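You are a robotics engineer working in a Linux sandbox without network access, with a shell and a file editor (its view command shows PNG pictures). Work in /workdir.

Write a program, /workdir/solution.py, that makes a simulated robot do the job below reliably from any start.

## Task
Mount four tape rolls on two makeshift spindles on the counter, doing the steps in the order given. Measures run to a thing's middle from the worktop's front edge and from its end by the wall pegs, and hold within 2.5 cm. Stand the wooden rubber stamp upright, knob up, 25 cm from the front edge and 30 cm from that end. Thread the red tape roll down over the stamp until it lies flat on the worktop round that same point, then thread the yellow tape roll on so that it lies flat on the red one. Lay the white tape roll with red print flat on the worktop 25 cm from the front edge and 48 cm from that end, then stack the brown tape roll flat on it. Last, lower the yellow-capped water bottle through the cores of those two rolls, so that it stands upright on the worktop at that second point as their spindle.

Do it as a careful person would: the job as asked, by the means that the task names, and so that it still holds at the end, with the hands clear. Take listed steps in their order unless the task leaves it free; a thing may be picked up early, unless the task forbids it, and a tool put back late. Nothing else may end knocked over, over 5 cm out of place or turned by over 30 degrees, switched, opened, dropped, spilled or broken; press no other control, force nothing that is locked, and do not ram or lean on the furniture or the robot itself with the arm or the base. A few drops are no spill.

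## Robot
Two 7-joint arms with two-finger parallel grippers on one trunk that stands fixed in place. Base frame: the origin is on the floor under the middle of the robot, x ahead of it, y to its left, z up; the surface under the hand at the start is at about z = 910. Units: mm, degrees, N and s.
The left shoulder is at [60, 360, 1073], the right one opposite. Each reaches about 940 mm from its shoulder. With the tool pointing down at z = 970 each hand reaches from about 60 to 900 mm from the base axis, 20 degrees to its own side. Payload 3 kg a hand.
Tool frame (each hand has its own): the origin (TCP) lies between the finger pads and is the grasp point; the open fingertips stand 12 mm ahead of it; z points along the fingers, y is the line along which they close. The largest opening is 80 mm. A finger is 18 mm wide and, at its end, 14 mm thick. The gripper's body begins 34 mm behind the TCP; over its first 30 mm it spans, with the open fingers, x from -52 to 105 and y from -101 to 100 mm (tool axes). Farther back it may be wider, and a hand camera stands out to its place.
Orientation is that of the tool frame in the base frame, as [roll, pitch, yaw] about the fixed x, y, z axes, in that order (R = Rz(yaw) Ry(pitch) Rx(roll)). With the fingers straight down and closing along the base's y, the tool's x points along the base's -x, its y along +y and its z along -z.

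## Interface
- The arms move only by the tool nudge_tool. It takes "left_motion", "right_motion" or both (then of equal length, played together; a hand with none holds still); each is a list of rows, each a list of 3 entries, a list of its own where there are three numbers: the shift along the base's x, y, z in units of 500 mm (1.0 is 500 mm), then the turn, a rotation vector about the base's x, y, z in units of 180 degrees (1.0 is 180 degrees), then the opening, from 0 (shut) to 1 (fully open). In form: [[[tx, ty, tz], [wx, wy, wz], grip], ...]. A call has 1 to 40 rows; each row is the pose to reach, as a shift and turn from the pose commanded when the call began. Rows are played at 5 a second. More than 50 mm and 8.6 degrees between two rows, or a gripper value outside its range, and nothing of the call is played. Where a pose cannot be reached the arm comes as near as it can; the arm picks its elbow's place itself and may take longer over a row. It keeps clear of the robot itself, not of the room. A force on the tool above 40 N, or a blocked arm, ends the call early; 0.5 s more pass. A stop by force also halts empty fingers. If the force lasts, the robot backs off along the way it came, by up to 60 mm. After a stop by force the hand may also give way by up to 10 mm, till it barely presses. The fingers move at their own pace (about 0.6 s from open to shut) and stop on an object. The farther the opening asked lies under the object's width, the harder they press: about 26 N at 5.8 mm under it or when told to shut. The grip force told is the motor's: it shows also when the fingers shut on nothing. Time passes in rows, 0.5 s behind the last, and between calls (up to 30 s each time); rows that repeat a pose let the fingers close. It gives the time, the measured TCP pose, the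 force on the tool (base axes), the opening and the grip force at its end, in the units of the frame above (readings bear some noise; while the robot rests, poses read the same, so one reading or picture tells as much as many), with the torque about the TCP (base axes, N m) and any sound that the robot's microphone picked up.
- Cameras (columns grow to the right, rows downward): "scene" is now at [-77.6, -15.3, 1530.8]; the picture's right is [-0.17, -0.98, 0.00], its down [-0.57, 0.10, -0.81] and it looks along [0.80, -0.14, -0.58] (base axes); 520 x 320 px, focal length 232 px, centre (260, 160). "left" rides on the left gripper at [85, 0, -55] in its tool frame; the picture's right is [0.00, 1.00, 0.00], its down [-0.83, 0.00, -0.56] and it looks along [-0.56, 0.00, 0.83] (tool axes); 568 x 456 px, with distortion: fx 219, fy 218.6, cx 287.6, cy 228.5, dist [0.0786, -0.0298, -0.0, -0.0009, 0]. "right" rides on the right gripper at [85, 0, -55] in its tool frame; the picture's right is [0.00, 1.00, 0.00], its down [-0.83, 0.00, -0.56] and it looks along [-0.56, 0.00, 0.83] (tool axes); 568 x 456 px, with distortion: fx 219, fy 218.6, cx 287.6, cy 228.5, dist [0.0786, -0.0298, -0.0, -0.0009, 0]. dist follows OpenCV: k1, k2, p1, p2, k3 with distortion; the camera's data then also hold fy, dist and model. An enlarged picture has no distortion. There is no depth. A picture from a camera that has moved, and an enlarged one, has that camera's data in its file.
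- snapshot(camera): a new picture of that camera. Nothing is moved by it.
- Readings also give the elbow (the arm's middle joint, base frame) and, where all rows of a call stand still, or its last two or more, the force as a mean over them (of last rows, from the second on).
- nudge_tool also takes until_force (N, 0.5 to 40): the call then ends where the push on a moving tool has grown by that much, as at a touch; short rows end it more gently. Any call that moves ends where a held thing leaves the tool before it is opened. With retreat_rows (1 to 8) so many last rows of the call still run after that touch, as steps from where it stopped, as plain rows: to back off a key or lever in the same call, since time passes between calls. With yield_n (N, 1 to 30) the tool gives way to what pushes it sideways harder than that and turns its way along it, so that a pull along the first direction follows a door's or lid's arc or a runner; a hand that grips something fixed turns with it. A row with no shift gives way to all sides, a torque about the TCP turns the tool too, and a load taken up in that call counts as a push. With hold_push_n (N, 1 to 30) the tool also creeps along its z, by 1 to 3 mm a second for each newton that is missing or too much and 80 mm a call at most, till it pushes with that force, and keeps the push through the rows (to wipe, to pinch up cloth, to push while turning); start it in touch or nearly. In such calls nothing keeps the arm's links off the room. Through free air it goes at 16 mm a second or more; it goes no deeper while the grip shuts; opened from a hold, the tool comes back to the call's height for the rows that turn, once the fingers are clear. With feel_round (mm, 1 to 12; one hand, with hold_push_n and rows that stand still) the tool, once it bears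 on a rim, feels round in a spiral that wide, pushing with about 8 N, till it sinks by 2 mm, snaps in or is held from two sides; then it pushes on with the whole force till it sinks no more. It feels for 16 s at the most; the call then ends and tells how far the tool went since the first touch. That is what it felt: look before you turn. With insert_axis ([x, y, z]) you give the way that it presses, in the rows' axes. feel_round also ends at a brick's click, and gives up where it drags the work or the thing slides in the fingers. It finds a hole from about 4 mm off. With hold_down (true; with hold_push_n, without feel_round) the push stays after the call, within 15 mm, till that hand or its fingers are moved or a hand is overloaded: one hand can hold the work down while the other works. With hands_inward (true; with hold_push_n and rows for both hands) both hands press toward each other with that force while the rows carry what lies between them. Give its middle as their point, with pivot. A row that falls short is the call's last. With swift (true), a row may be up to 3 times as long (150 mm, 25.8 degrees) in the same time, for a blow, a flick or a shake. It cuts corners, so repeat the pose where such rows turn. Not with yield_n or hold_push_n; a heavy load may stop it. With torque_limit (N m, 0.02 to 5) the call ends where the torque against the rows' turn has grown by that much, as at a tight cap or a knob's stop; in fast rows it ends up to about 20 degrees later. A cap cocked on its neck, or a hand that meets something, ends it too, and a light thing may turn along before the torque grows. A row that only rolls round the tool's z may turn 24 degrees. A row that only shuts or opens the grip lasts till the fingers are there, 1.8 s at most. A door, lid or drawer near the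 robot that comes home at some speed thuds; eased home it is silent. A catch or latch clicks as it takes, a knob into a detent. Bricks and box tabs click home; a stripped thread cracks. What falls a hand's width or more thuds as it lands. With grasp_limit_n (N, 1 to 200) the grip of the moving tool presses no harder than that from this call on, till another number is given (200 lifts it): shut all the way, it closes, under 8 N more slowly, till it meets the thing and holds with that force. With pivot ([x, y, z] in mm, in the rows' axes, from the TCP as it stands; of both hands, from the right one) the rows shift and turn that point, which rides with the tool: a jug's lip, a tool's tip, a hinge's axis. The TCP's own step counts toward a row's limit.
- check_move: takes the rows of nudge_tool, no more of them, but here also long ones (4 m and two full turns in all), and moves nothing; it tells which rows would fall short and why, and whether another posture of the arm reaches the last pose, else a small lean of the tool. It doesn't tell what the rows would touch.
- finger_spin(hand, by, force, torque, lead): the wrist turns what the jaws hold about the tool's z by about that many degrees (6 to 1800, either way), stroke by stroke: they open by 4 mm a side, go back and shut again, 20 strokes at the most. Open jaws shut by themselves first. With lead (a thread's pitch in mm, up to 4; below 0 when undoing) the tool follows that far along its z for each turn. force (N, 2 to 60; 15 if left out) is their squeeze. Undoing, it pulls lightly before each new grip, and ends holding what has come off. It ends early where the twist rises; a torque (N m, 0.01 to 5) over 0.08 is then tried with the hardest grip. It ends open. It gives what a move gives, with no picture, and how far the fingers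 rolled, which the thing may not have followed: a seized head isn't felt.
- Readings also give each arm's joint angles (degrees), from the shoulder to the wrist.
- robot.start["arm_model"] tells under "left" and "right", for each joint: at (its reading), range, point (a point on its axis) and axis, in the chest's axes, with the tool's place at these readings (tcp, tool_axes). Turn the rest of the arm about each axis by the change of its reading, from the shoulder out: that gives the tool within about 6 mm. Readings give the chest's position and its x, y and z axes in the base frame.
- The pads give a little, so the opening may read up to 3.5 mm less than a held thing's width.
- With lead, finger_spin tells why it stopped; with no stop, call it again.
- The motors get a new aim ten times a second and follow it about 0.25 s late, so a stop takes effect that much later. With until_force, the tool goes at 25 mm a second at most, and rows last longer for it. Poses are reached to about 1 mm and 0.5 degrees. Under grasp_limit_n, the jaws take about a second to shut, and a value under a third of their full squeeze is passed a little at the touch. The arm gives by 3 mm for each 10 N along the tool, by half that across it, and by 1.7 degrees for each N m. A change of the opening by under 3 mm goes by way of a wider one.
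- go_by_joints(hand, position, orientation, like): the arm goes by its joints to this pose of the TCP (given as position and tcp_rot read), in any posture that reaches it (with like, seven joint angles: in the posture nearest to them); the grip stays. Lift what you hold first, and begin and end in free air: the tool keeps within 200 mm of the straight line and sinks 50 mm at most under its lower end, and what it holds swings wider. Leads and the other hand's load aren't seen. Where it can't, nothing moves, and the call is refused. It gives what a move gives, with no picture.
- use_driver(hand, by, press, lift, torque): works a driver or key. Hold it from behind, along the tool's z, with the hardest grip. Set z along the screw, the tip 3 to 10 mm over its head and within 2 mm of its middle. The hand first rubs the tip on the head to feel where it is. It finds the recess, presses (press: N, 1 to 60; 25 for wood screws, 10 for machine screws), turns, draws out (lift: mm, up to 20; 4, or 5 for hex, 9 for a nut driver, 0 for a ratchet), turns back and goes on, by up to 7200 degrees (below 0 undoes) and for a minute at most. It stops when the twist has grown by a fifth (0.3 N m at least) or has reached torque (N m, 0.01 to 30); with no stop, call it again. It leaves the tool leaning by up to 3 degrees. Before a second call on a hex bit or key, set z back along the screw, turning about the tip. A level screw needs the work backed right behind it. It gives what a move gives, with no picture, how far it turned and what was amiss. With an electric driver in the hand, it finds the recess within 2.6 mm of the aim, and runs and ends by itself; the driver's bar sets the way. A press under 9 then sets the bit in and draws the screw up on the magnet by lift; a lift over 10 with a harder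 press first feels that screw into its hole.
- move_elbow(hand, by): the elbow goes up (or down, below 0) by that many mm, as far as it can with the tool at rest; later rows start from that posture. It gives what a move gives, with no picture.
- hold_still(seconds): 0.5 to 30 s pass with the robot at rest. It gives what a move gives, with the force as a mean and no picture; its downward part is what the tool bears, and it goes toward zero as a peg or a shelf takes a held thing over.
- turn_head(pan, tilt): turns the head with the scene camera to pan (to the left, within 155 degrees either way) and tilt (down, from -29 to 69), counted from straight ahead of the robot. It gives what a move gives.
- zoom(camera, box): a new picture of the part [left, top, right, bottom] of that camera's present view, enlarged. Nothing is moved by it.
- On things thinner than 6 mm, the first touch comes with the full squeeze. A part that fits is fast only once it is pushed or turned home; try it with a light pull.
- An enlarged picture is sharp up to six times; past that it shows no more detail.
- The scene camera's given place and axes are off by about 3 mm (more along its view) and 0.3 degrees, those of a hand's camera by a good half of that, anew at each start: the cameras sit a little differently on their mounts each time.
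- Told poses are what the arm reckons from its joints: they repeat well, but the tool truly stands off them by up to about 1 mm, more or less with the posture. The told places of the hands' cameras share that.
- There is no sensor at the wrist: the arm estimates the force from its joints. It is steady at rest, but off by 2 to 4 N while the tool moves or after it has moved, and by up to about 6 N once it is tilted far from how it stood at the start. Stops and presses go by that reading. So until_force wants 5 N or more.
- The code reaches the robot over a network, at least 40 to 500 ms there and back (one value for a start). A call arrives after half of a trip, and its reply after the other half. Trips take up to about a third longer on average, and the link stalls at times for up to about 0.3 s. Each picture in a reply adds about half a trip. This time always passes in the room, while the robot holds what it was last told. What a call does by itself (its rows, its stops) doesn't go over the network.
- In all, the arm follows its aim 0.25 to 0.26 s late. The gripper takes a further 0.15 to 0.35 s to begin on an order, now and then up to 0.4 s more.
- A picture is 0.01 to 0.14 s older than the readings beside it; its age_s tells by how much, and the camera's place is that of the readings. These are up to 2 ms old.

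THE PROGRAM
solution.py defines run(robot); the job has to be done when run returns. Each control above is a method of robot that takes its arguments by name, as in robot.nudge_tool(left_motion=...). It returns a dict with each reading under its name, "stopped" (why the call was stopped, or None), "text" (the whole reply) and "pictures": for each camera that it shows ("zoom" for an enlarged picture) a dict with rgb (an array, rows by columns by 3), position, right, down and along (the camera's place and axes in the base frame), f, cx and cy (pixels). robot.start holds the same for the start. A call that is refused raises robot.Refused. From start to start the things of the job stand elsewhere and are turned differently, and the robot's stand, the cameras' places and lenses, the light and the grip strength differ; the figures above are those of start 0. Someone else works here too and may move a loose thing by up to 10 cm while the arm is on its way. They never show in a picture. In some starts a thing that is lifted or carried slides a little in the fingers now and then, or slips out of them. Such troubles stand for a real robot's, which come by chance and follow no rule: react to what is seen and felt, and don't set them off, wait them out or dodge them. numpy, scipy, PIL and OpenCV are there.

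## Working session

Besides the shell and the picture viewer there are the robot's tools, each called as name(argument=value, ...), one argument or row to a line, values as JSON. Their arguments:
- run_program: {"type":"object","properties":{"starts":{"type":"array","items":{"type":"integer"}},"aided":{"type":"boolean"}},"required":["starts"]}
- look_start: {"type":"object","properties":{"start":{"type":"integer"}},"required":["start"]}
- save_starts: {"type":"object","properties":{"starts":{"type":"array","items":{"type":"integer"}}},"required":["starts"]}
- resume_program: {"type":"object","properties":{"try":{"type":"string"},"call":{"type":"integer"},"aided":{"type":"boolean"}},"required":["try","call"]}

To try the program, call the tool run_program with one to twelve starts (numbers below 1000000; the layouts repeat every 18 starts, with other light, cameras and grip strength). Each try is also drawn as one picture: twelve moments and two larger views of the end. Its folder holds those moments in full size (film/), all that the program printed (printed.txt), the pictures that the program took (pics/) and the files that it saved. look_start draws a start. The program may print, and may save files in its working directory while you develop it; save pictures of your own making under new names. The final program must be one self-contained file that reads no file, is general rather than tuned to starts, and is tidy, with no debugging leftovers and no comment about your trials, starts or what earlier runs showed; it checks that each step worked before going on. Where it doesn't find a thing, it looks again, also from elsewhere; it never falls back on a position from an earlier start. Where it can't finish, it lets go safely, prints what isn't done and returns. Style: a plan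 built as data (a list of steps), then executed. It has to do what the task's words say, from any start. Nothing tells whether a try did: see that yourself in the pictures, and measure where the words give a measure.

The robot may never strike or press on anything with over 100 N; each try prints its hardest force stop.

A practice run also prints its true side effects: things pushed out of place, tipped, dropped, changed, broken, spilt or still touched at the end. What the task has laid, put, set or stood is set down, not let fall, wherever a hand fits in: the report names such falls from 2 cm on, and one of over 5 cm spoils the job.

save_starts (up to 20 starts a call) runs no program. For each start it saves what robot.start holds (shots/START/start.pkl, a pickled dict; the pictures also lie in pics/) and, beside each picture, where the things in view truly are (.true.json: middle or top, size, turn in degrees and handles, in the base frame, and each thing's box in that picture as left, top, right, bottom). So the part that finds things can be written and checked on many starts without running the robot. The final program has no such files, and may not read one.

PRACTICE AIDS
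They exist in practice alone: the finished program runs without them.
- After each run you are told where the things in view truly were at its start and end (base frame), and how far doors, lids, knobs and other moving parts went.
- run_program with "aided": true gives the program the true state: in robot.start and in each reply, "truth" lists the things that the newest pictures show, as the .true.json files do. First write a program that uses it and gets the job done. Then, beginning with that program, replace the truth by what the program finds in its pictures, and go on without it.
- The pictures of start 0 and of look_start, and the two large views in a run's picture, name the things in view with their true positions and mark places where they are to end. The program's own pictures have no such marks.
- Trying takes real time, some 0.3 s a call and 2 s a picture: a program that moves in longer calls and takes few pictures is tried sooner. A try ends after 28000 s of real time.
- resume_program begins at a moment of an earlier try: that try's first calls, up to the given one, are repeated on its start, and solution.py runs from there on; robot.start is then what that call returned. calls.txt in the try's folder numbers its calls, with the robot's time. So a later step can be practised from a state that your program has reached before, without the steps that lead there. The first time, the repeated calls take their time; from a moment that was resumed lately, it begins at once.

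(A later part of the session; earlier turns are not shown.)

```bash
cd /workdir && cat src/p1_vision.py
```

```text
# ------------------------------------------------------------------------------------ pictures


class View:
    """A picture freed of colour cast and lens distortion, with its camera's place."""

    def __init__(self, picture, white=1.0, shift=(0, 0, 0)):
        self.axes = unit(np.array([picture[key] for key in ("right", "down", "along")], float))
        self.position = np.asarray(picture["position"], float) + shift
        self.focal = float(picture["f"])
        self.centre = np.array([picture["cx"], picture["cy"]], float) - 0.5
        self.rgb = (picture["rgb"] / np.asarray(white)).astype(np.float32)
        self.clear = np.ones(self.rgb.shape[:2], np.uint8)  # where nothing is known to be in the way
        if picture.get("dist") is not None:
            ideal = np.array([[self.focal, 0, self.centre[0]], [0, self.focal, self.centre[1]], [0, 0, 1]])
            lens = ideal.copy()
            lens[1, 1] = picture.get("fy") or self.focal
            maps = cv2.initUndistortRectifyMap(lens, np.asarray(picture["dist"], float), None, ideal,
                                               self.clear.shape[::-1], cv2.CV_32FC1)
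            self.rgb = cv2.remap(self.rgb, *maps, cv2.INTER_CUBIC, borderMode=cv2.BORDER_REPLICATE).clip(0)
            self.clear = cv2.remap(self.clear, *maps, cv2.INTER_NEAREST)
        self.clear = cv2.erode(self.clear, np.ones((5, 5)), borderValue=0)
        logs = np.log(cv2.GaussianBlur(self.rgb, (0, 0), 0.8) + 0.04)
        warm, yellow = logs[..., 0] - logs[..., 1], logs[..., 1] - logs[..., 2]
        self.hue, self.saturation = np.degrees(np.arctan2(yellow, warm)), np.hypot(warm, yellow)

    def depth(self, points):
        return (points - self.position) @ self.axes[2]

    def project(self, points):
        local = (points - self.position) @ self.axes.T
        return (local[..., :2] / np.maximum(local[..., 2:], 1.0) * self.focal + self.centre).clip(-9000, 9000)

    def at_height(self, pixel, z):
        ray = np.r_[(pixel - self.centre) / self.focal, 1] @ self.axes
        return self.position + ray * (z - self.position[2]) / min(ray[2], -0.02)

    def shows(self, points, things=None):
        """Which of the points lie in the clear part of the picture and behind none of the things."""
        seen = (self.depth(points) > 20) & (pick(self.clear, self.project(points)) > 0)
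        for name, pose in (things or {}).items():
            local, eye = (place(inverse(pose), each) for each in (points, self.position))
            rays = local[:, None] + np.arange(5, 260, 5)[:, None] * unit(eye - local)[:, None]
            seen &= ~SHAPES[name].contains(rays, 2.0).any(1)
        return seen

    def without(self, parts):
        """The clear part of the picture, less what these convex parts cover."""
        clear = self.clear.copy()
        for part in parts:
            if self.depth(part).max() > 20:
                corners = cv2.convexHull(self.project(part).round().astype(np.int32))
                cv2.fillConvexPoly(clear, corners, 0)
                cv2.polylines(clear, [corners], True, 0, 5)
        return clear

    def coloured(self, hue):
        least, most, saturation = hue
        return ((self.hue - least) % 360 < most - least) & (self.saturation > saturation)


def pick(image, pixels):
    """The image's values at the nearest pixels, taking its border for what lies outside."""
    columns, rows = np.moveaxis(np.rint(pixels).astype(int), -1, 0)
    return image[rows.clip(0, image.shape[0] - 1), columns.clip(0, image.shape[1] - 1)]


def sample(image, pixels):
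    return cv2.remap(image, pixels.astype(np.float32), None, cv2.INTER_LINEAR, borderMode=cv2.BORDER_REPLICATE)


def white_point(picture):
    """The colour of mid grey in a picture of a mostly grey room."""
    pixels = picture["rgb"].reshape(-1, 3).astype(float)
    pixels = pixels[(pixels.min(1) > 30) & (pixels.max(1) < 245)]
    cast = np.median(pixels / pixels.mean(1, keepdims=True), axis=0)
    return cast * np.median(pixels.mean(1))


# ------------------------------------------------------------------- fitting outlines to edges


def outward(corners):
    sides = np.roll(corners, -1, 0) - corners
    return unit(np.c_[sides[:, 1], -sides[:, 0]])


def silhouette(view, pose, parts, tint, spacing):
    """Edge points (place in the thing, outward normal in the picture, tint) round convex parts."""
    pixels = [view.project(place(pose, part)) for part in parts]
    orders = [cv2.convexHull(each.astype(np.float32), returnPoints=False)[:, 0] for each in pixels]
    hulls = [each[order] for each, order in zip(pixels, orders)]
    rows = []
    for part, order, hull in zip(parts, orders, hulls):
        loop = part[np.r_[order, order[0]]]
        run = np.r_[0, np.cumsum(np.linalg.norm(np.diff(loop, axis=0), axis=1) + 1e-6)]
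        marks = np.arange(spacing / 2, run[-1], spacing)
        points = np.stack([np.interp(marks, run, column) for column in loop.T], 1)
        normals = outward(hull)[np.searchsorted(run, marks) - 1]
        free = np.ones(len(points), bool)
        for other in hulls:
            if other is not hull:
                sides = outward(other)
                free &= (view.project(place(pose, points)) @ sides.T - (other * sides).sum(1)).max(1) > 1.5
        rows.append(np.c_[points, normals, np.tile(tint, (len(points), 1))][free])
    return np.vstack(rows)


def line_edge(view, pose, points, along, across, tint):
    """Edge points of a line on a surface; the tint falls in the direction `across`."""
    here, ahead, aside = (view.project(place(pose, points + step)) for step in (0, along, across))
    normals = unit((ahead - here) @ [[0, -1], [1, 0]])
    normals *= np.sign(((aside - here) * normals).sum(1, keepdims=True))
    return np.c_[points, normals, np.tile(tint, (len(points), 1))]


def edges_of(name, view, pose):
    """The edges that a thing at this pose shows to the camera."""
    shape, eye = SHAPES[name], place(inverse(pose), view.position)
    radial = ring(1, 0, 72)
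    along = np.cross(UP, radial)
    rows = [silhouette(view, pose, shape.tinted, shape.tint, 4.0 if shape.kind == "roll" else 2.5)]
    if shape.kind == "roll" and not -5 < eye[2] < ROLL_HEIGHT + 5:
        face = UP * ROLL_HEIGHT * (eye[2] > 0)
        rows.append(line_edge(view, pose, CORE_RADIUS * radial + face, along, -radial, LIGHT))
        if name != "white":
            rows.append(line_edge(view, pose, TAPE_RADIUS * radial + face, along, radial, LIGHT - shape.tint / 2))
    if shape.kind == "bottle":
        for z, off_label in ((LABEL_FOOT, -UP), (LABEL_TOP, UP)):
            points = LABEL_RADIUS * radial + z * UP
            facing = (unit(eye - points) * radial).sum(1) > 0.1
            rows.append(line_edge(view, pose, points, along, off_label, LIGHT)[facing])
    return np.vstack(rows)


def seek_edges(view, pixels, normals, tints, reach):
    """Offset along each normal, within `reach` pixels, of the best fall in tint, and its contrast."""
    half = int(min(2 * reach.max(), 24)) + 1
    step = np.maximum(reach / half, 0.5)
    offsets = np.arange(-half - 5, half + 6) * step[:, None]
    tangents = normals @ [[0, -1], [1, 0]]
    line = pixels[:, None] + offsets[..., None] * normals[:, None]
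    colours = sum(sample(view.rgb, line + side * tangents[:, None]) for side in (-1.2, 0, 1.2)) / 3
    value = np.einsum("nkc,nc->nk", colours, tints)
    fall = -ndimage.gaussian_filter1d(value, 1.6, axis=1, order=1, mode="nearest") * 4
    fall /= colours.mean((1, 2))[:, None] + 0.15
    peak = (fall >= np.roll(fall, 1, 1)) & (fall > np.roll(fall, -1, 1)) & (np.abs(offsets) <= reach[:, None])
    merit = np.where(peak, np.minimum(fall, 0.25 + fall / 10) * (1 - 0.6 * (offsets / reach[:, None]) ** 2), -1)
    rows, best = np.arange(len(pixels)), merit[:, 1:-1].argmax(1) + 1
    before, top, after = (fall[rows, best + k] for k in (-1, 0, 1))
    between = np.clip((before - after) / (2 * np.minimum(before - 2 * top + after, -1e-9)), -0.5, 0.5)
    return offsets[rows, best] + between * step, np.where(peak[rows, best], top, 0)


@dataclass
class Fit:
    pose: np.ndarray
    support: float = 0.0  # share of the edges in view that were found where they should be
    seen: float = 0.0     # share of the thing's edges that were in view
    grain: float = 99.0   # size of a pixel at the thing


LOOSE = (30, 30, 30, 20, 20, 20)     # how far a fit may shift along and turn about x, y and z
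RESTING = (30, 30, .2, .05, .05, 20)
FINE, COARSE = (8, 5, 3, 2, 1.5, 1.2), (20, 14, 10, 6, 4, 2.5, 1.5, 1.2)


def fit_outline(outline, view, others, pose, middle, slack, reaches):
    """Move a pose until the edges outline(pose) lie on the picture's, where the other things let them show."""
    moved = np.zeros(6)
    prior = np.diag(1 / np.square(slack, dtype=float))
    for reach in reaches:
        pivot, every = place(pose, middle), outline(pose)
        edges = every[view.shows(place(pose, every[:, :3]), others)]
        if len(edges) < 12:
            return Fit(pose)
        points, normals = place(pose, edges[:, :3]), edges[:, 3:5]
        pixels = view.project(points)
        push = np.stack([((view.project(points + axis / 10) - pixels) * normals).sum(1) * 10
                         for axis in np.eye(3)], 1)
        scale = np.linalg.norm(push, axis=1) + 1e-6
        offset, contrast = seek_edges(view, pixels, normals, edges[:, 5:], np.maximum(reach * scale, 2.0))
        slope = np.c_[push, np.radians(np.cross(points - pivot, push))] / scale[:, None]
        miss, grain = offset / scale, np.maximum(0.7 / scale, 0.45)
        trust = np.clip((contrast - 0.02) / 0.08, 0, 1) / grain ** 2
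        change = np.zeros(6)
        for width in np.geomspace(reach, reach / 4, 5):
            weight = trust / (1 + ((miss - slope @ change) / np.maximum(width, grain)) ** 2) ** 2
            change = np.linalg.solve(slope.T * weight @ slope + prior, slope.T * weight @ miss - prior @ moved)
        moved += change
        rotation = Rotation.from_rotvec(change[3:], degrees=True).as_matrix()
        pose = pose_of(pivot + change[:3] - rotation @ pivot, rotation) @ pose
    support = np.mean((np.abs(miss - slope @ change) < 1.8 * grain) & (contrast > 0.04))
    return Fit(pose, support, len(edges) / len(every), np.median(1 / scale))


PAD_BACK, PAD_TOP = 9.55, -5.0  # the black pad's rear edge from its face, and its top from the TCP


def camera_offset(view, tool, opening):
    """How far a hand's camera sits off its told place, in tool axes, judged by the black pads."""
    def pad_edges(pose):
        rows = []
        for side in (1, -1):
            y = side * (opening / 2 + PAD_BACK)
            upright, inward = np.linspace((9, y, PAD_TOP + 1), (9, y, 7), 14), np.array([0, -side, 0])
            rows.append(line_edge(view, pose, upright, UP, inward, LIGHT))
            across = np.linspace((7, y, PAD_TOP), (-6, y, PAD_TOP), 14)
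            rows.append(line_edge(view, pose, across, np.array([1, 0, 0]), UP, LIGHT))
        return np.vstack(rows)

    fit = fit_outline(pad_edges, view, {}, tool, np.zeros(3), (5, 5, 5, .01, .01, .01), (6, 4, 2, 1, 1))
    return -place(inverse(tool), fit.pose[:3, 3]) * (fit.support > 0.7)
```

```bash
cd /workdir && cat src/p2_find.py
```

```text
# ------------------------------------------------------------------------------ finding things

REGION = ((350, 1200), (-750, 600))  # all that the arms can reach, in x and y


def plan_grid(cell, z):
    x, y = np.meshgrid(*(np.arange(*span, cell, dtype=float) for span in REGION), indexing="ij")
    return np.stack([x, y, np.full_like(x, z)], -1)


def middle_of(name, pose):
    return place(pose, UP * SHAPES[name].height / 2)


def in_line(name, view, pose, things):
    """The other things that stand near the line of sight to this one."""
    sight = unit(middle_of(name, pose) - view.position)
    return {other: at for other, at in things.items() if other != name and
            np.linalg.norm(np.cross(middle_of(other, at) - view.position, sight))
            < 50 + (SHAPES[name].height + SHAPES[other].height) / 2 + SHAPES[other].radius}


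def has_colour(name, view, pose, others):
    shape, eye = SHAPES[name], place(inverse(pose), view.position)
    spots = shape.spots
    if shape.kind == "roll":
        on_side = (spots[:, 2] > 0) & (spots[:, 2] < ROLL_HEIGHT)
        normals = unit(np.where(on_side[:, None], spots * [1, 1, 0], (spots - ROLL_HEIGHT / 2) * UP))
        spots = spots[(unit(eye - spots) * normals).sum(1) > 0.15]
    spots = place(pose, spots)
    pixels = view.project(spots[view.shows(spots, others)])
    colour = view.saturation < 0.22 if name == "white" else view.coloured(shape.hue)
    return len(pixels) > 5 and pick(colour, pixels).mean() > 0.4


def fit_thing(name, view, pose, things, slack=RESTING, reaches=FINE):
    """The thing near this pose. The fit has no support if the colour there is not the thing's."""
    others = in_line(name, view, pose, things)
    fit = fit_outline(lambda at: edges_of(name, view, at), view, others, pose, UP * SHAPES[name].height / 2,
                      slack, reaches)
    if not has_colour(name, view, fit.pose, others):
        fit.support = 0.0
    return fit


def convincing(fit, seen=0.25):
    return fit.support > 0.58 and fit.seen > seen


def merit(fit):
    return fit.support * min(fit.seen, 0.6) ** 0.5


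def settle(name, view, pose, things):
    """The thing near this pose: resting as the pose has it or, if that fits much worse, any way up."""
    fit = fit_thing(name, view, pose, things)
    if fit.support < 0.8 and fit.seen > 0.3:
        loose = fit_thing(name, view, pose, things, LOOSE, COARSE)
        seat = WORKTOP_Z + ROLL_HEIGHT * max(round((loose.pose[2, 3] - WORKTOP_Z) / ROLL_HEIGHT), 0)
        if tilt_of(loose.pose) < 10:
            upright = pose_of([*loose.pose[:2, 3], seat], level(loose.pose) @ loose.pose[:3, :3])
            fit = max(fit, fit_thing(name, view, upright, things), key=merit)
        plain = loose.grain < 1.2 or tilt_of(loose.pose) > 10 or loose.pose[2, 3] > seat + 12
        if plain and loose.support > max(fit.support + 0.15, 0.72) and loose.seen > 0.3:
            fit = loose
    return fit


def flat_roll_guesses(name, view):
    """Poses at which the picture shows a round hole in a face of the roll's colour."""
    cell = 3
    points = plan_grid(cell, WORKTOP_Z + ROLL_HEIGHT)
    face = np.log(view.rgb.mean(2) + 0.1) if name == "white" else view.coloured(SHAPES[name].hue).astype(np.float32)
    face = sample(face, view.project(points))
    slopes = np.array([ndimage.gaussian_filter(face, 0.8, order=order) for order in ((1, 0), (0, 1))])
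    slopes *= view.shows(points) / (np.linalg.norm(slopes, axis=0) + 0.04)
    spokes = np.mgrid[-16:17, -16:17] * float(cell)
    radius = np.linalg.norm(spokes, axis=0) + 1e-6
    band = np.exp(-((radius - (CORE_RADIUS if name == "white" else TAPE_RADIUS)) / 2.5) ** 2)
    votes = sum(cv2.filter2D(slope, -1, spoke / radius * band / band.sum()) for slope, spoke in zip(slopes, spokes))
    peaks = (votes == ndimage.maximum_filter(votes, 15)) & (votes > 0.12)
    return [pose_of(point - UP * ROLL_HEIGHT) for point in points[peaks][np.argsort(-votes[peaks])[:8]]]


def painted(name, view, pose):
    """Where in the picture a thing at this pose would show its colour."""
    mask = np.zeros_like(view.clear)
    parts = [(part, 1) for part in SHAPES[name].tinted]
    if SHAPES[name].kind == "roll":
        parts.append((ring(TAPE_RADIUS, ROLL_HEIGHT * (place(inverse(pose), view.position)[2] > 25), 24), 0))
    for part, value in parts:
        cv2.fillConvexPoly(mask, cv2.convexHull(view.project(place(pose, part)).round().astype(np.int32)), value)
    return (mask & view.clear) > 0


def blob_guesses(name, view, postures, others):
    """Poses, in the given postures, that best cover the patches of the thing's colour."""
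    shape = SHAPES[name]
    unexplained = view.without([place(at, part) for other, at in others.items() for part in SHAPES[other].tinted
                                if other != name and abs(SHAPES[other].hue[0] - shape.hue[0]) < 15])
    colour = view.coloured(shape.hue) & (unexplained > 0)
    count, labels, stats, middles = cv2.connectedComponentsWithStats(
        cv2.morphologyEx(colour.astype(np.uint8), cv2.MORPH_CLOSE, np.ones((3, 3))))
    anchor = np.mean([(part.min(0) + part.max(0)) / 2 for part in shape.tinted], axis=0)
    guesses = []
    for label in [label for label in np.argsort(-stats[:, 4]) if label and stats[label, 4] > 15][:8]:
        for posture in postures:
            point = view.at_height(middles[label], WORKTOP_Z + place(posture, anchor)[2])
            if not all(low < value < high for value, (low, high) in zip(point, REGION)):
                continue
            yaws = range(0, 360, 15) if tilt_of(posture) else range(0, 180 if shape.kind == "stamp" else 1, 30)
            for yaw in yaws:
                rotation = turn("Z", yaw) @ posture[:3, :3]
                pose = pose_of(point - rotation @ anchor, rotation)
                mask = painted(name, view, pose)
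                overlap = (mask & colour).sum() / (mask | (labels == label)).sum()
                guesses.append((overlap + label_share(name, view, pose), pose))
    return [pose for overlap, pose in sorted(guesses, key=lambda guess: -guess[0])[:8] if overlap > 0.05]


def label_share(name, view, pose):
    """How much of a bottle's white label shows where it should."""
    if SHAPES[name].kind != "bottle":
        return 0.0
    pixels = view.project(place(pose, lathe([(12, 70), (12, 85), (12, 100)], 8)))
    return np.mean(pick(view.rgb, pixels).min(1) > 1.1)


def search(name, view, things, fallen=False):
    """The best fit of a thing anywhere in a picture, standing as it should or fallen over."""
    shape = SHAPES[name]
    others = {other: at for other, at in things.items() if other != name}
    if fallen:
        guesses = blob_guesses(name, view, shape.fallen, others)
    elif shape.kind == "roll":
        stacked = [shifted(at, UP * ROLL_HEIGHT) for other, at in others.items() if SHAPES[other].kind == "roll"]
        guesses = [pose for pose in flat_roll_guesses(name, view) + stacked if has_colour(name, view, pose, {})]
    else:
        guesses = blob_guesses(name, view, [np.eye(4)], others)
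    fits = sorted((fit_thing(name, view, pose, others, reaches=COARSE) for pose in guesses), key=merit)
    return max((settle(name, view, fit.pose, others) for fit in fits[-2:]), key=merit, default=Fit(np.eye(4)))


# ------------------------------------------------------------------- the worktop and its clutter


def first_edge(view, inside, out, sideways):
    """Distance from a point on the worktop, along `out`, to the first edge that runs through all the
    offsets `sideways`, and that edge's sharpness."""
    steps = np.arange(0, 700, 2.0)
    points = inside + steps[:, None, None] * out + sideways
    logs = np.log(ndimage.uniform_filter(sample(view.rgb, view.project(points)), (1, 5, 1)) + 0.1)
    change = np.linalg.norm(ndimage.gaussian_filter1d(logs, 1.2, axis=0, order=1), axis=2)
    seen = ndimage.minimum_filter(view.shows(points), (9, 5))
    strength = np.array([np.percentile(row[ok], 30) if ok.mean() > 0.6 else 0 for row, ok in zip(change, seen)])
    peaks = np.flatnonzero((strength == ndimage.maximum_filter1d(strength, 7)) & (strength > 0.04))
    return (steps[peaks[0]], strength[peaks[0]]) if len(peaks) else (None, 0.0)


def find_corner(view, inside):
    """Frame at the worktop's front corner by the wall pegs (on the robot's left); its x points to the back."""
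    found = []
    for yaw in np.arange(-10, 10.1, 0.5):
        axes = turn("Z", yaw)
        back, left, _ = axes.T
        front, sharp_front = first_edge(view, inside, -back, np.arange(-400, 0, 6)[:, None] * left)
        if front is not None:
            end, sharp_end = first_edge(view, inside, left, (np.arange(10, 400, 6) - front)[:, None] * back)
            if end is not None:
                found.append((sharp_end * sharp_front, pose_of(inside - front * back + end * left, axes)))
    return max(found, key=lambda each: each[0], default=(0, None))[1]


class Clutter:
    """Room that may be taken up by things outside the job: dark or coloured from wherever it is seen."""

    def __init__(self, corner):
        heights = np.arange(5, 170, 15)
        cells = np.stack([plan_grid(12, WORKTOP_Z + z) for z in heights], 2)
        x, y, _ = np.moveaxis(place(inverse(corner), cells[:, :, 0]), -1, 0)
        self.cells = cells[(x > 12) & (y < -12)]
        self.marked = np.zeros(self.cells.shape[:2], bool)
        self.free = np.zeros_like(self.marked)

    def carve(self, view, things):
        pixels = view.project(self.cells)
        clear = view.without([place(at, SHAPES[name].points * 1.1) for name, at in things.items()])
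        plain = (view.saturation < 0.2) & (cv2.GaussianBlur(view.rgb.mean(2), (0, 0), 2) > 0.55)
        seen, plain = view.shows(self.cells) & (pick(clear, pixels) > 0), pick(plain, pixels)
        self.marked |= seen & ~plain
        self.free |= seen & plain

    def points(self):
        return self.cells[np.cumprod(self.marked & ~self.free, axis=1) > 0]
```

```bash
cd /workdir && cat src/p3_arms.py src/p4_plan.py
```

```text
# ------------------------------------------------------------------------------------ the arms

SHOULDERS = {"left": np.array([60, 360, 1073.0]), "right": np.array([60, -360, 1073.0])}
OUTWARD = {"left": 1, "right": -1}
TOOL_LENGTH, WRIST_OFFSET, WRIST_RADIUS, ARM_REACH = 207, 88, 70, 713
FULLY_OPEN = 80.0


class Trouble(Exception):
    """Something did not go as planned."""


def wrist_of(side, tool):
    flange = tool[:3, 3] - TOOL_LENGTH * tool[:3, 2]
    out = flange - SHOULDERS[side]
    return flange - WRIST_OFFSET * unit(out - (out @ tool[:3, 2]) * tool[:3, 2])


def spare_reach(side, tool):
    return ARM_REACH - np.linalg.norm(wrist_of(side, tool) - SHOULDERS[side])


def last_joint(side, tool):
    """The angle that the joint which rolls the hand takes at this pose."""
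    x, y, _ = place(inverse(tool), wrist_of(side, tool))
    return (OUTWARD[side] * np.degrees(np.arctan2(y, x)) + 225) % 360 - 225


def yaw_of(side, tool):
    """The tool's turn about the vertical, counted the way that the last joint can go."""
    x, y, _ = tool[:3, 3] - SHOULDERS[side]
    middle = np.degrees(np.arctan2(y, x)) - 45 * OUTWARD[side]
    return (np.degrees(np.arctan2(-tool[0, 1], tool[1, 1])) - middle + 180) % 360 - 180 + middle


def blend(side, start, goal):
    """The straight way between two poses, as a function of the share gone; its length; and its turn."""
    first, last = yaw_of(side, start), yaw_of(side, goal)
    base = turn("Z", -first) @ start[:3, :3]
    tip = Rotation.from_matrix(turn("Z", -last) @ goal[:3, :3] @ base.T).as_rotvec()
    shift = goal[:3, 3] - start[:3, 3]

    def pose_at(share):
        rotation = turn("Z", first + share * (last - first)) @ Rotation.from_rotvec(share * tip).as_matrix() @ base
        return pose_of(start[:3, 3] + share * shift, rotation)

    return pose_at, np.linalg.norm(shift), abs(last - first) + np.degrees(np.linalg.norm(tip))


def backed(tool, distance):
    return shifted(tool, -distance * tool[:3, 2])


@dataclass
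class Load:
    name: str
    grip: "Grip"
    seat: np.ndarray    # its pose in the tool frame
    origin: np.ndarray  # where it was picked up


class Hand:
    """One arm with its gripper and camera."""

    def __init__(self, robot, side):
        self.robot, self.side = robot, side
        self.opening, self.load = FULLY_OPEN, None
        self.read(robot.start)
        picture = robot.start["pictures"][side]
        self.white = white_point(picture)
        self.camera_offset = camera_offset(View(picture, self.white), self.tool, self.width)

    def read(self, reply):
        rotation = Rotation.from_euler("xyz", reply[f"{self.side}_tcp_rot"], degrees=True).as_matrix()
        self.tool = pose_of(reply[f"{self.side}_position"], rotation)
        self.width, self.elbow = reply[f"{self.side}_width"], np.array(reply[f"{self.side}_elbow"])

    def look(self, other):
        """A new picture, with the fingers and the other arm marked as being in the way."""
        picture = self.robot.snapshot(camera=self.side)["pictures"][self.side]
        view = View(picture, self.white, self.tool[:3, :3] @ self.camera_offset)
        own = [*finger_boxes(self.width), [(-23, 23), (-104, 104), (-60, -34)]]
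        forearm = [joint + lathe([(50, -50), (75, 0), (50, 50)], 8)
                   for joint in (other.elbow, wrist_of(other.side, other.tool))]
        parts = [place(other.tool, box_corners(box)) for box in hand_boxes(other.width)] + [np.vstack(forearm)]
        view.clear = view.without([place(self.tool, box_corners(box)) for box in own]
                                  + [part for part in parts if view.depth(part).min() > 20])
        return view

    def play(self, poses, **options):
        """Go through the poses, five a second. Gives the reason for an early stop, if any."""
        rows = [[list((pose[:3, 3] - self.tool[:3, 3]) / 500),
                 list(Rotation.from_matrix(pose[:3, :3] @ self.tool[:3, :3].T).as_rotvec() / np.pi),
                 self.opening / FULLY_OPEN] for pose in poses]
        try:
            reply = self.robot.nudge_tool(**{f"{self.side}_motion": rows}, **options)
        except self.robot.Refused as refusal:
            raise Trouble(f"a move was refused ({refusal})") from refusal
        self.read(reply)
        return reply["stopped"]

    def set_opening(self, opening):
        self.opening = opening
        self.play([self.tool] * 3)

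    def holds(self):
        return self.width > max(self.opening + 0.8, 5)

    def move(self, goal, step=30, guard=None):
        """Go straight to the goal, `step` mm a row. With a guard (N), stop at a touch and give False."""
        for _ in range(6):
            pose_at, length, angle = blend(self.side, self.tool, goal)
            share = min(1, 37 * step / (length + 1e-9), 150 / (angle + 1e-9))
            count = int(share * max(length / step, angle / 5.4)) + 2
            eased = share * (1 - np.cos(np.pi * np.arange(1, count + 1) / count)) / 2
            stopped = self.play(map(pose_at, eased), **({"until_force": guard} if guard else {}))
            if self.load and not self.holds():
                name, self.load = self.load.name, None
                raise Trouble(f"the {name} slipped from the fingers")
            if stopped and guard and "force" in stopped:
                return False
            if stopped and "left the tool" not in stopped:
                raise Trouble(f"the {self.side} arm was {stopped}")
            if not stopped and share == 1:
                break
        if np.linalg.norm(goal[:3, 3] - self.tool[:3, 3]) > 12:
            raise Trouble(f"the {self.side} arm fell short of its aim")
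        return True


# ---------------------------------------------------------------------- choosing grips and ways

HOVER = 70  # how far back from a grip the hand takes its close look


@dataclass(frozen=True)
class Grip:
    at: tuple       # the TCP in the thing's frame
    lean: float
    opening: float  # on the way in
    squeeze: float  # the opening asked while holding
    release: float  # on the way out
    cost: float = 0

    def tool(self, pose, angle):
        return pose @ pose_of(rotation=turn("Z", angle)) @ pose_of(self.at, pointing(0, self.lean))


def grips_for(name, pose, on_stamp):
    """Ways to hold a thing. A roll is taken by its wall, and high up if the hand must clear the stamp's knob."""
    kind, fallen = SHAPES[name].kind, tilt_of(pose) > 45
    if kind == "roll":
        return [Grip((0, side * 43.7, 48 if on_stamp else 36), lean, 34, 0, 20)
                for side in (1, -1) for lean in ((45, -45) if fallen else (0,))]
    if kind == "stamp" and fallen:
        return [Grip((3 * np.sign(lean), 0, 56), lean, 60, 26, 60) for lean in (40, 45, -45)]
    if kind == "stamp":
        return [Grip((0, 0, 50), lean, 60, 26, 60, abs(lean - 10) / 2) for lean in (10, 0, 20, 30)]
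    return [Grip((0, 0, 203), lean, 70, 0, 70, abs(lean - 50) / 4) for lean in (50, 40, 30, 60)]


def gap_to(points, side, tool, opening, load=None):
    """Least distance from the hand, its wrist and its load to the points."""
    points = points[np.linalg.norm(points - (tool[:3, 3] - 60 * tool[:3, 2]), axis=1) < 300]
    if not len(points):
        return np.inf
    local = place(inverse(tool), points)
    gap = min(box_distance(hand_boxes(opening), local),
              np.linalg.norm(points - wrist_of(side, tool), axis=1).min() - WRIST_RADIUS)
    if load:
        shape, (x, y, z) = SHAPES[load.name], place(inverse(load.seat), local).T
        over = np.array([np.hypot(x, y) - shape.radius, abs(z - shape.height / 2) - shape.height / 2])
        gap = min(gap, (np.linalg.norm(np.maximum(over, 0), axis=0) + np.minimum(over.max(0), 0)).min())
    return gap


@dataclass
class Room:
    """What a hand has to keep clear of."""
    things: np.ndarray
    clutter: np.ndarray

    def cost(self, side, tool, opening, load=None, margin=20):
        """What speaks against a hand at this pose: infinite if it is out of reach or strikes something."""
        reach, joint = spare_reach(side, tool), last_joint(side, tool)
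        lowest = (tool[2, 3] + (hand_boxes(opening) * tool[2, :3, None]).min(2).sum(1)).min()
        if reach < 3 or not -200 < joint < 108 or tool[2, 2] > -0.45 or lowest < WORKTOP_Z + 1:
            return np.inf
        gap = gap_to(self.things, side, tool, opening, load)
        if gap < 1.5:
            return np.inf
        return (4 * max(margin - gap, 0) + 1.5 * max(12 - gap_to(self.clutter, side, tool, opening, load), 0)
                + max(20 - reach, 0) + (abs(joint + 15) / 45) ** 2)

    def best(self, side, tools, opening, shifts):
        """The cheapest of some tool poses, each judged at shifts(tool) as well, and its cost."""
        ranked = sorted(((self.cost(side, tool, opening), index) for index, tool in enumerate(tools)))
        best = (np.inf, None)
        for cost, index in ranked:
            if cost >= best[0]:
                break
            cost = max(cost, *(self.cost(side, pose, opening) for pose in shifts(tools[index])))
            best = min(best, (cost, tools[index]), key=lambda each: each[0])
        return best

    def way_cost(self, side, way, opening, load, bound):
        """The worst cost along a way; it is not followed farther once that passes the bound."""
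        worst = 0
        for start, goal in zip(way, way[1:]):
            pose_at, length, angle = blend(side, start, goal)
            for share in np.linspace(0, 1, int(length / 22 + angle / 12) + 2)[1:]:
                worst = max(worst, self.cost(side, pose_at(share), opening, load))
                if worst >= bound:
                    return np.inf
        return worst

    def route(self, hand, goal):
        """Poses by which the hand gets to the goal. A load is kept as low as it can be."""
        def via(share, aside, z):
            pose = pose_at(share)
            pose[:3, 3] = [*(pose[:2, 3] + aside), z]
            for _ in range(8):
                inward = unit((SHOULDERS[hand.side] - pose[:3, 3]) * [1, 1, 0])
                pose = shifted(pose, inward * max(12 - spare_reach(hand.side, pose), 0))
            return pose

        def effort(way):
            points = np.array([pose[:3, 3] for pose in way])
            heights = (points[1:, 2] + points[:-1, 2]) / 2 - points[:, 2].min()
            return np.linalg.norm(np.diff(points, axis=0), axis=1) @ (1 + heights / (150 if hand.load else 1500)) / 20

        pose_at = blend(hand.side, hand.tool, goal)[0]
        ways = [[hand.tool, goal]]
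        for rise, aside in product((0, 30, 70, 120, 180), ((0, 0), (-90, 0), (-180, 0), (0, 120), (0, -120))):
            z = min(max(hand.tool[2, 3], goal[2, 3]) + rise, 1330)
            first, last = via(0, (0, 0), z), via(1, (0, 0), z)
            ways += [[hand.tool, via(share, aside, z), goal] for share in (0, 0.35, 0.65, 1)]
            ways += [[hand.tool, first, via(0.5, aside, z), last, goal], [hand.tool, via(0, aside, z), via(1, aside, z), goal]]
        floor = self.cost(hand.side, goal, hand.opening, hand.load)
        least, chosen = np.inf, None
        for base, way in sorted(((effort(way) + len(way), way) for way in ways), key=lambda each: each[0]):
            if base + floor >= least:
                break
            cost = base + self.way_cost(hand.side, way, hand.opening, hand.load, least - base)
            if cost < least:
                least, chosen = cost, way
        if chosen is None:
            raise Trouble(f"the {hand.side} hand has no free way")
        return chosen[1:]
```

```bash
cd /workdir && cat src/p5_job.py
```

```text
# ------------------------------------------------------------------------- what is known so far


@dataclass
class Sighting:
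    pose: np.ndarray
    error: float = 99.0  # about how far off the pose may be
    side: str = None     # the hand that saw it


class Scene:
    """The worktop and the things on it, as last seen."""

    def __init__(self):
        self.known, self.corner, self.clutter = {}, None, np.zeros((0, 3))

    @property
    def poses(self):
        return {name: sighting.pose for name, sighting in self.known.items()}

    def accept(self, name, fit, side):
        """Take a fit over unless it only agrees with a sharper one."""
        error, old = 1.5 * fit.grain / np.sqrt(fit.seen), self.known.get(name)
        if old is None or error < 1.4 * old.error or moved(name, old.pose, fit.pose) > 3 * error + old.error:
            self.known[name] = Sighting(fit.pose, error, side)

    def track(self, name, view, side):
        """Look for a thing where it was last seen. Gives None if that place is not in view."""
        if name not in self.known:
            return False
        fit = settle(name, view, self.known[name].pose, self.poses)
        if convincing(fit):
            self.accept(name, fit, side)
            return True
        return False if fit.seen > 0.5 else None

    def find(self, name, views):
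        """Look for a thing all over some pictures, each paired with the side of its hand."""
        for fallen in (False, True):
            fits = [(search(name, view, self.poses, fallen), side) for view, side in views]
            fits = [(fit, side) for fit, side in fits if convincing(fit, 0.4) and self.is_possible(name, fit.pose)]
            if fits:
                self.known.pop(name, None)
                self.accept(name, *max(fits, key=lambda each: merit(each[0]) / each[0].grain ** 0.3))
                return True
        return False

    def is_possible(self, name, pose):
        """Whether a thing could be there: neither sunk in the worktop, nor afloat, nor inside another."""
        points = place(pose, SHAPES[name].points)
        sunk = [SHAPES[other].contains(place(inverse(at), points), -3).mean()
                for other, at in self.poses.items() if other != name and self.known[other].error < 99]
        return WORKTOP_Z - 8 < points[:, 2].min() < WORKTOP_Z + 110 and max(sunk, default=0) < 0.1

    def watch(self, view, side, names):
        """Bring the named things up to date from one picture. Gives those that are gone from their places."""
        return [name for name in names if self.track(name, view, side) is False and not self.find(name, [(view, side)])]

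    def spot(self, step):
        front, end = step.spot
        return pose_of(place(self.corner, np.array([front, -end, step.height])))

    def goal(self, step):
        """Where the step's thing is to go: on the spot, but centred on what it goes over or into."""
        goal = self.spot(step)
        if step.centre_on:
            goal[:2, 3] = self.known[step.centre_on].pose[:2, 3]
        return goal

    def is_done(self, step):
        if self.corner is None or not {step.thing, step.centre_on or step.thing} <= self.known.keys():
            return False
        pose, goal = self.known[step.thing].pose, self.goal(step)
        return (apart(pose, self.spot(step)) < (18 if step.centre_on else 10) and tilt_of(pose) < 4
                and apart(pose, goal) < (5 if step.thing == "brown" else 10) and abs(pose[2, 3] - goal[2, 3]) < 6)

    def overlapping(self, name, pose):
        """The other things that stand within a thing's footprint at this pose."""
        middle = middle_of(name, pose)[:2]
        return [other for other, at in self.poses.items() if other != name and
                np.linalg.norm(place(at, SHAPES[other].points)[:, :2] - middle, axis=1).min() < SHAPES[name].radius + 8]

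    def headroom(self, name, pose):
        """How far a thing has to rise from this pose before it can go sideways."""
        tops = [place(self.poses[other], SHAPES[other].points)[:, 2].max() for other in self.overlapping(name, pose)]
        return max([32] + [top + 14 - place(pose, SHAPES[name].points)[:, 2].min() for top in tops])

    def room(self, without=()):
        points = [place(at, SHAPES[name].points) for name, at in self.poses.items() if name not in without]
        return Room(np.vstack([np.zeros((0, 3)), *points]), self.clutter)

    def free_spots(self, name, near):
        """Clear places on the worktop, away from both spindles, the nearest first."""
        room, radius = self.room([name]), SHAPES[name].radius
        taken = cKDTree(np.vstack([room.things, room.clutter, np.zeros((1, 3))])[:, :2])
        spots = [pose_of(place(self.corner, np.array([front, -end, 0.0])))
                 for front, end in product(range(80, 330, 25), range(80, 760, 25))]
        spots = [spot for spot in spots if taken.query(spot[:2, 3])[0] > radius + 35
                 and min(apart(spot, self.spot(step)) for step in PLAN) > radius + 95]
        return sorted(spots, key=lambda spot: apart(spot, near))


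def moved(name, before, after):
    axis = np.outer([0, SHAPES[name].height], UP)
    return np.linalg.norm(place(before, axis) - place(after, axis), axis=1).max()


# ------------------------------------------------------------------------------------- the work

PARKED = {"left": pose_of((500, 370, 1200), pointing(-35)), "right": pose_of((500, -420, 1200), pointing(35))}
LOOKOUTS = [
    ("left", pose_of((610, 190, 1190), pointing(0, -20))),
    ("left", PARKED["left"]),
    ("right", pose_of((540, -170, 1230), pointing(0, 5))),
    ("right", pose_of((640, -380, 1190), pointing(0, -5))),
    ("right", PARKED["right"]),
]
SPARE_LOOKOUTS = [
    ("left", pose_of((540, 260, 1250), pointing(0, -25))),
    ("left", pose_of((660, 60, 1190), pointing(-20, -5))),
    ("right", pose_of((600, -100, 1200), pointing(0, -25))),
    ("right", pose_of((680, -250, 1200), pointing(25, 0))),
    ("right", pose_of((560, -450, 1220), pointing(-10, -15))),
]


@dataclass
class Choice:
    cost: float
    hand: Hand
    grip: Grip
    tool: np.ndarray


class Worker:
    def __init__(self, robot):
        self.hands = {side: Hand(robot, side) for side in SHOULDERS}
        self.scene = Scene()

    def other(self, hand):
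        return self.hands["right" if hand.side == "left" else "left"]

    def look(self, hand):
        return hand.look(self.other(hand))

    def travel(self, hand, goal):
        room = self.scene.room([hand.load.name] if hand.load else [])
        for pose in room.route(hand, goal):
            hand.move(pose, step=24 if hand.load else 30)

    def park(self, hand):
        if np.linalg.norm(hand.tool - PARKED[hand.side]) > 5:
            self.travel(hand, PARKED[hand.side])
        if hand.opening != FULLY_OPEN:
            hand.set_opening(FULLY_OPEN)

    # Looking

    def survey(self):
        """Find the worktop's corner, all the things and the clutter, from more places if need be."""
        scene, views = self.scene, []
        for hand in self.hands.values():
            if hand.tool[2, 3] < WORKTOP_Z + 230:
                self.park(hand)
        for lookouts in (LOOKOUTS, SPARE_LOOKOUTS):
            for side, pose in lookouts:
                hand = self.hands[side]
                if views:
                    self.park(self.other(hand))
                hand.opening = FULLY_OPEN
                self.travel(hand, pose)
                views.append((self.look(hand), side))
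            missing = [name for name in SHAPES if not self.update(name, views)]
            if scene.corner is None:
                scene.corner = self.locate_corner(views)
            if not missing and scene.corner is not None:
                clutter = Clutter(scene.corner)
                for view, _ in views:
                    clutter.carve(view, scene.poses)
                scene.clutter = clutter.points()
                return
        for name in missing:
            scene.known.pop(name, None)
        if scene.corner is None:
            raise Trouble("the worktop's corner is not to be seen")

    def update(self, name, views):
        """Whether the thing is seen, at its old place or a new one, or else is hidden at its old place."""
        results = [self.scene.track(name, view, side) for view, side in views]
        return True in results or False not in results or self.scene.find(name, views)

    def locate_corner(self, views):
        seeds = sorted((pose[:3, 3] for pose in self.scene.poses.values()), key=lambda point: point[0] - point[1])
        corners = (find_corner(view, np.r_[seed[:2], WORKTOP_Z]) for view, side in views if side == "left"
                   for seed in seeds[:2])
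        return next((corner for corner in corners if corner is not None), None)

    def hover(self, name, choose):
        """Bring a hand over the grip that choose() gives, till a close look finds the thing under it."""
        for _ in range(5):
            if name not in self.scene.known:
                raise Trouble(f"the {name} is not to be seen")
            before, choice = self.scene.known[name].pose, choose()
            hand = choice.hand
            self.park(self.other(hand))
            hand.opening = choice.grip.opening
            self.travel(hand, backed(choice.tool, HOVER))
            view = self.look(hand)
            self.scene.known[name].error = 99.0
            if not (self.scene.track(name, view, hand.side) or self.scene.find(name, [(view, hand.side)])):
                self.survey()
                continue
            self.scene.watch(view, hand.side, [other for other in self.scene.known if other != name])
            after = self.scene.known[name].pose
            if moved(name, before, after) < 8:
                if tilt_of(before) + tilt_of(after) < 2:
                    choice.tool = shifted(choice.tool, after[:3, 3] - before[:3, 3])
                else:
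                    choice.tool = after @ inverse(before) @ choice.tool
                return choice
        raise Trouble(f"the {name} does not stay where it was seen")

    def inspect(self, name, hand):
        """Take a close look at a thing with this hand."""
        self.hover(name, lambda: self.choose_grip(name, None, [hand]))

    def feel_load(self, hand):
        """See how the load sits in the fingers now."""
        load, view = hand.load, self.look(hand)
        fits = [fit_thing(load.name, view, hand.tool @ load.seat, {}, LOOSE, reaches) for reaches in (FINE, COARSE)]
        fit = max(fits, key=merit)
        if convincing(fit):
            load.seat = inverse(hand.tool) @ fit.pose
        self.scene.known[load.name] = Sighting(hand.tool @ load.seat)
        return view

    # Choosing

    def choose_placing(self, name, side, seat, opening, goal, now=None):
        """The cheapest tool pose that has a thing, sitting so in the hand, upright at the goal; and its cost."""
        room = self.scene.room([name, *self.scene.overlapping(name, goal)])
        rise = UP * self.scene.headroom(name, goal)
        tools = [goal @ pose_of(rotation=turn("Z", angle)) @ inverse(seat) for angle in range(0, 360, 10)]
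        return room.best(side, tools, opening, lambda tool: (shifted(tool, rise), backed(tool, HOVER)))

    def choose_grip(self, name, goal, hands=None):
        """The best hand, grip and tool pose to take a thing with and bring it to the goal, if there is one."""
        scene, pose = self.scene, self.scene.known[name].pose
        near = scene.overlapping(name, pose)
        on_stamp = name == "red" or "stamp" in near and pose[2, 3] < WORKTOP_Z + 25
        room = scene.room([name, *(other for other in near if apart(pose, scene.poses[other]) < 12 or goal is None)])
        rise = UP * scene.headroom(name, pose)
        level_at = np.degrees(np.arctan2(pose[2, 1], pose[2, 0]))
        choices = []
        for hand, grip in product(hands or self.hands.values(), grips_for(name, pose, on_stamp)):
            tools = [grip.tool(pose, level_at + angle) for angle in range(0, 360, 10)]
            cost, tool = room.best(hand.side, [tool for tool in tools if abs(tool[2, 1]) < 0.15], grip.opening,
                                   lambda tool: (shifted(tool, rise), backed(tool, HOVER)))
            if goal is not None and cost < np.inf:
                cost += self.choose_placing(name, hand.side, inverse(tool) @ pose, grip.release, goal)[0]
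            if cost < np.inf:
                stretch = np.linalg.norm(tool[:3, 3] - SHOULDERS[hand.side]) / 30
                choices.append(Choice(cost + grip.cost + stretch, hand, grip, tool))
        if not choices:
            raise Trouble(f"no hand can get at the {name}")
        return min(choices, key=lambda choice: choice.cost)

    # Handling

    def pick_up(self, name, choice):
        hand, pose = choice.hand, self.scene.known[name].pose
        if not (hand.move(backed(choice.tool, HOVER - 15)) and hand.move(choice.tool, step=10, guard=8)):
            raise Trouble(f"the fingers met something on the way to the {name}")
        hand.set_opening(choice.grip.squeeze)
        if not hand.holds():
            raise Trouble(f"the fingers missed the {name}")
        hand.load = Load(name, choice.grip, inverse(hand.tool) @ pose, pose)
        rise = self.scene.headroom(name, pose)
        if not hand.move(shifted(hand.tool, UP * rise), step=12, guard=20 if rise > 40 else None):
            raise Trouble(f"the {name} is caught on something")
        self.feel_load(hand)

    def aim(self, hand, tool, goal):
        """The pose nearest to this tool pose that has the load upright at the goal."""
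        rotation = level(tool @ hand.load.seat) @ tool[:3, :3]
        return pose_of(goal[:3, 3] - rotation @ hand.load.seat[:3, 3], rotation)

    def bring_over(self, hand, goal):
        """Carry the load until it hangs over the goal; gives the picture taken there."""
        load = hand.load
        _, tool = self.choose_placing(load.name, hand.side, load.seat, load.grip.release, goal)
        if tool is None:
            raise Trouble(f"the hand has no room to set the {load.name} down")
        self.travel(hand, shifted(tool, UP * self.scene.headroom(load.name, goal)))
        return self.feel_load(hand)

    def lower(self, hand, goal):
        """Let the load down until it rests at the goal. If it rests on something too soon, lift it again."""
        load = hand.load
        tool = self.aim(hand, hand.tool, goal)
        above = shifted(tool, UP * self.scene.headroom(load.name, goal))
        hand.move(above, step=10)
        if hand.move(shifted(tool, UP * 10), step=10, guard=7):
            if load.name == "stamp":  # too light to be felt as it lands
                self.feel_load(hand)
                hand.move(shifted(self.aim(hand, tool, goal), -1.5 * UP), step=3, guard=6)
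                return True
            if "stamp" in self.scene.overlapping(load.name, goal) and goal[2, 3] < WORKTOP_Z + 25:
                tool = shifted(tool, 3 * unit((tool[:3, 3] - goal[:3, 3]) * [1, 1, 0]))  # spares the knob
                hand.move(shifted(tool, UP * 10))
            hand.move(shifted(tool, -8 * UP), step=3, guard=6)
        self.feel_load(hand)
        if (hand.tool @ load.seat)[2, 3] < goal[2, 3] + 5:
            return True
        hand.move(above, step=10)
        self.feel_load(hand)
        return False

    def let_go(self, hand):
        load, hand.load = hand.load, None
        pose = hand.tool @ load.seat
        hand.set_opening(load.grip.release)
        hand.move(backed(hand.tool, HOVER), step=15)
        seat = WORKTOP_Z + ROLL_HEIGHT * round((pose[2, 3] - WORKTOP_Z) / ROLL_HEIGHT)
        self.scene.known[load.name] = Sighting(pose_of([*pose[:2, 3], seat], level(pose) @ pose[:3, :3]))
        view = self.look(hand)
        if not self.scene.track(load.name, view, hand.side):
            raise Trouble(f"the {load.name} is not where it was set down")
        if self.scene.watch(view, hand.side, [name for name in self.scene.known if name != load.name]):
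            self.survey()

    def put_aside(self, hand):
        """Set the load down on a clear part of the worktop."""
        load = hand.load
        spots = self.scene.free_spots(load.name, load.origin)
        usable = (spot for spot in spots
                  if self.choose_placing(load.name, hand.side, load.seat, load.grip.release, spot)[0] < 40)
        for spot in islice(usable, 3):
            self.bring_over(hand, spot)
            if self.lower(hand, spot):
                return self.let_go(hand)
        raise Trouble(f"there is no place to put the {load.name}")

    def clear_away(self, name):
        def choose():
            spots = self.scene.free_spots(name, self.scene.known[name].pose)
            return self.choose_grip(name, spots[0] if spots else None)

        choice = self.hover(name, choose)
        self.pick_up(name, choice)
        self.put_aside(choice.hand)

    def in_the_way(self, step):
        """The uppermost thing that has to be moved before the step can be done, if there is one."""
        scene = self.scene
        earlier = [each.thing for each in PLAN[:PLAN.index(step)]]
        pose = scene.known[step.thing].pose
        names = [name for name in scene.overlapping(step.thing, scene.goal(step)) if name not in earlier]
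        names += [name for name in scene.overlapping(step.thing, pose) if name not in earlier
                  and apart(scene.poses[name], pose) < 45 and scene.poses[name][2, 3] > pose[2, 3] - 10 and name != "stamp"]
        return max(names, key=lambda name: middle_of(name, scene.poses[name])[2], default=None)

    def carry_out(self, step):
        scene, name = self.scene, step.thing
        if name not in scene.known:
            raise Trouble(f"the {name} is not to be seen")
        blocker = self.in_the_way(step)
        if blocker:
            return self.clear_away(blocker)
        hand = self.choose_grip(name, scene.goal(step)).hand
        if step.centre_on and (scene.known[step.centre_on].side != hand.side or scene.known[step.centre_on].error > 2):
            self.inspect(step.centre_on, hand)
        choice = self.hover(name, lambda: self.choose_grip(name, scene.goal(step)))
        if self.next_step() is not step or self.in_the_way(step):
            return None
        hand = choice.hand
        self.pick_up(name, choice)
        for _ in range(3):
            view = self.bring_over(hand, scene.goal(step))
            others = [other for other in scene.known if other != name]
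            watcher = self.other(hand)
            gone = scene.watch(view, hand.side, others) + scene.watch(self.look(watcher), watcher.side, others)
            if step.centre_on in gone or self.next_step(name) is not step or self.in_the_way(step):
                raise Trouble(f"things have moved while the {name} was on its way")
            if self.lower(hand, scene.goal(step)):
                return self.let_go(hand)
        raise Trouble(f"the {name} does not go down into its place")

    def next_step(self, in_hand=None):
        return next((step for step in PLAN if step.thing == in_hand or not self.scene.is_done(step)), None)

    def free_hands(self):
        """After trouble: put down what is held, and draw the hands back from the things."""
        for hand in self.hands.values():
            if hand.load:
                try:
                    self.put_aside(hand)
                except Trouble as trouble:
                    print(f"Trouble: {trouble}.")
            if hand.load:
                hand.move(shifted(hand.tool, -UP * ((hand.tool @ hand.load.seat)[2, 3] - WORKTOP_Z + 2)), 8, 6)
                opening, hand.load = hand.load.grip.release, None
                hand.set_opening(opening)
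            if hand.tool[2, 3] < WORKTOP_Z + 230:
                hand.opening = max(hand.opening, min(hand.width + 8, FULLY_OPEN))
                hand.move(backed(hand.tool, 60), step=15)


def execute(worker):
    """Do the first step of the plan that is not done, till a last look round finds them all done."""
    attempts, surveyed, upset = Counter(), False, False
    while max(attempts.values(), default=0) < 7:
        step = worker.next_step()
        attempts[step] += 1
        try:
            if upset:
                worker.free_hands()
            if upset or worker.scene.corner is None or step is None:
                worker.survey()
                upset = False
                if worker.next_step() is None:
                    return
            else:
                worker.carry_out(step)
        except Trouble as trouble:
            print(f"Trouble: {trouble}.")
            upset = True
    worker.free_hands()


def run(robot):
    worker = Worker(robot)
    try:
        execute(worker)
        for hand in worker.hands.values():
            worker.park(hand)
    except Trouble as trouble:
        print(f"Trouble: {trouble}.")
    undone = [step.words for step in PLAN if not worker.scene.is_done(step)]
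    print("Not done: " + "; ".join(undone) + "." if undone else "All steps are done.")
```

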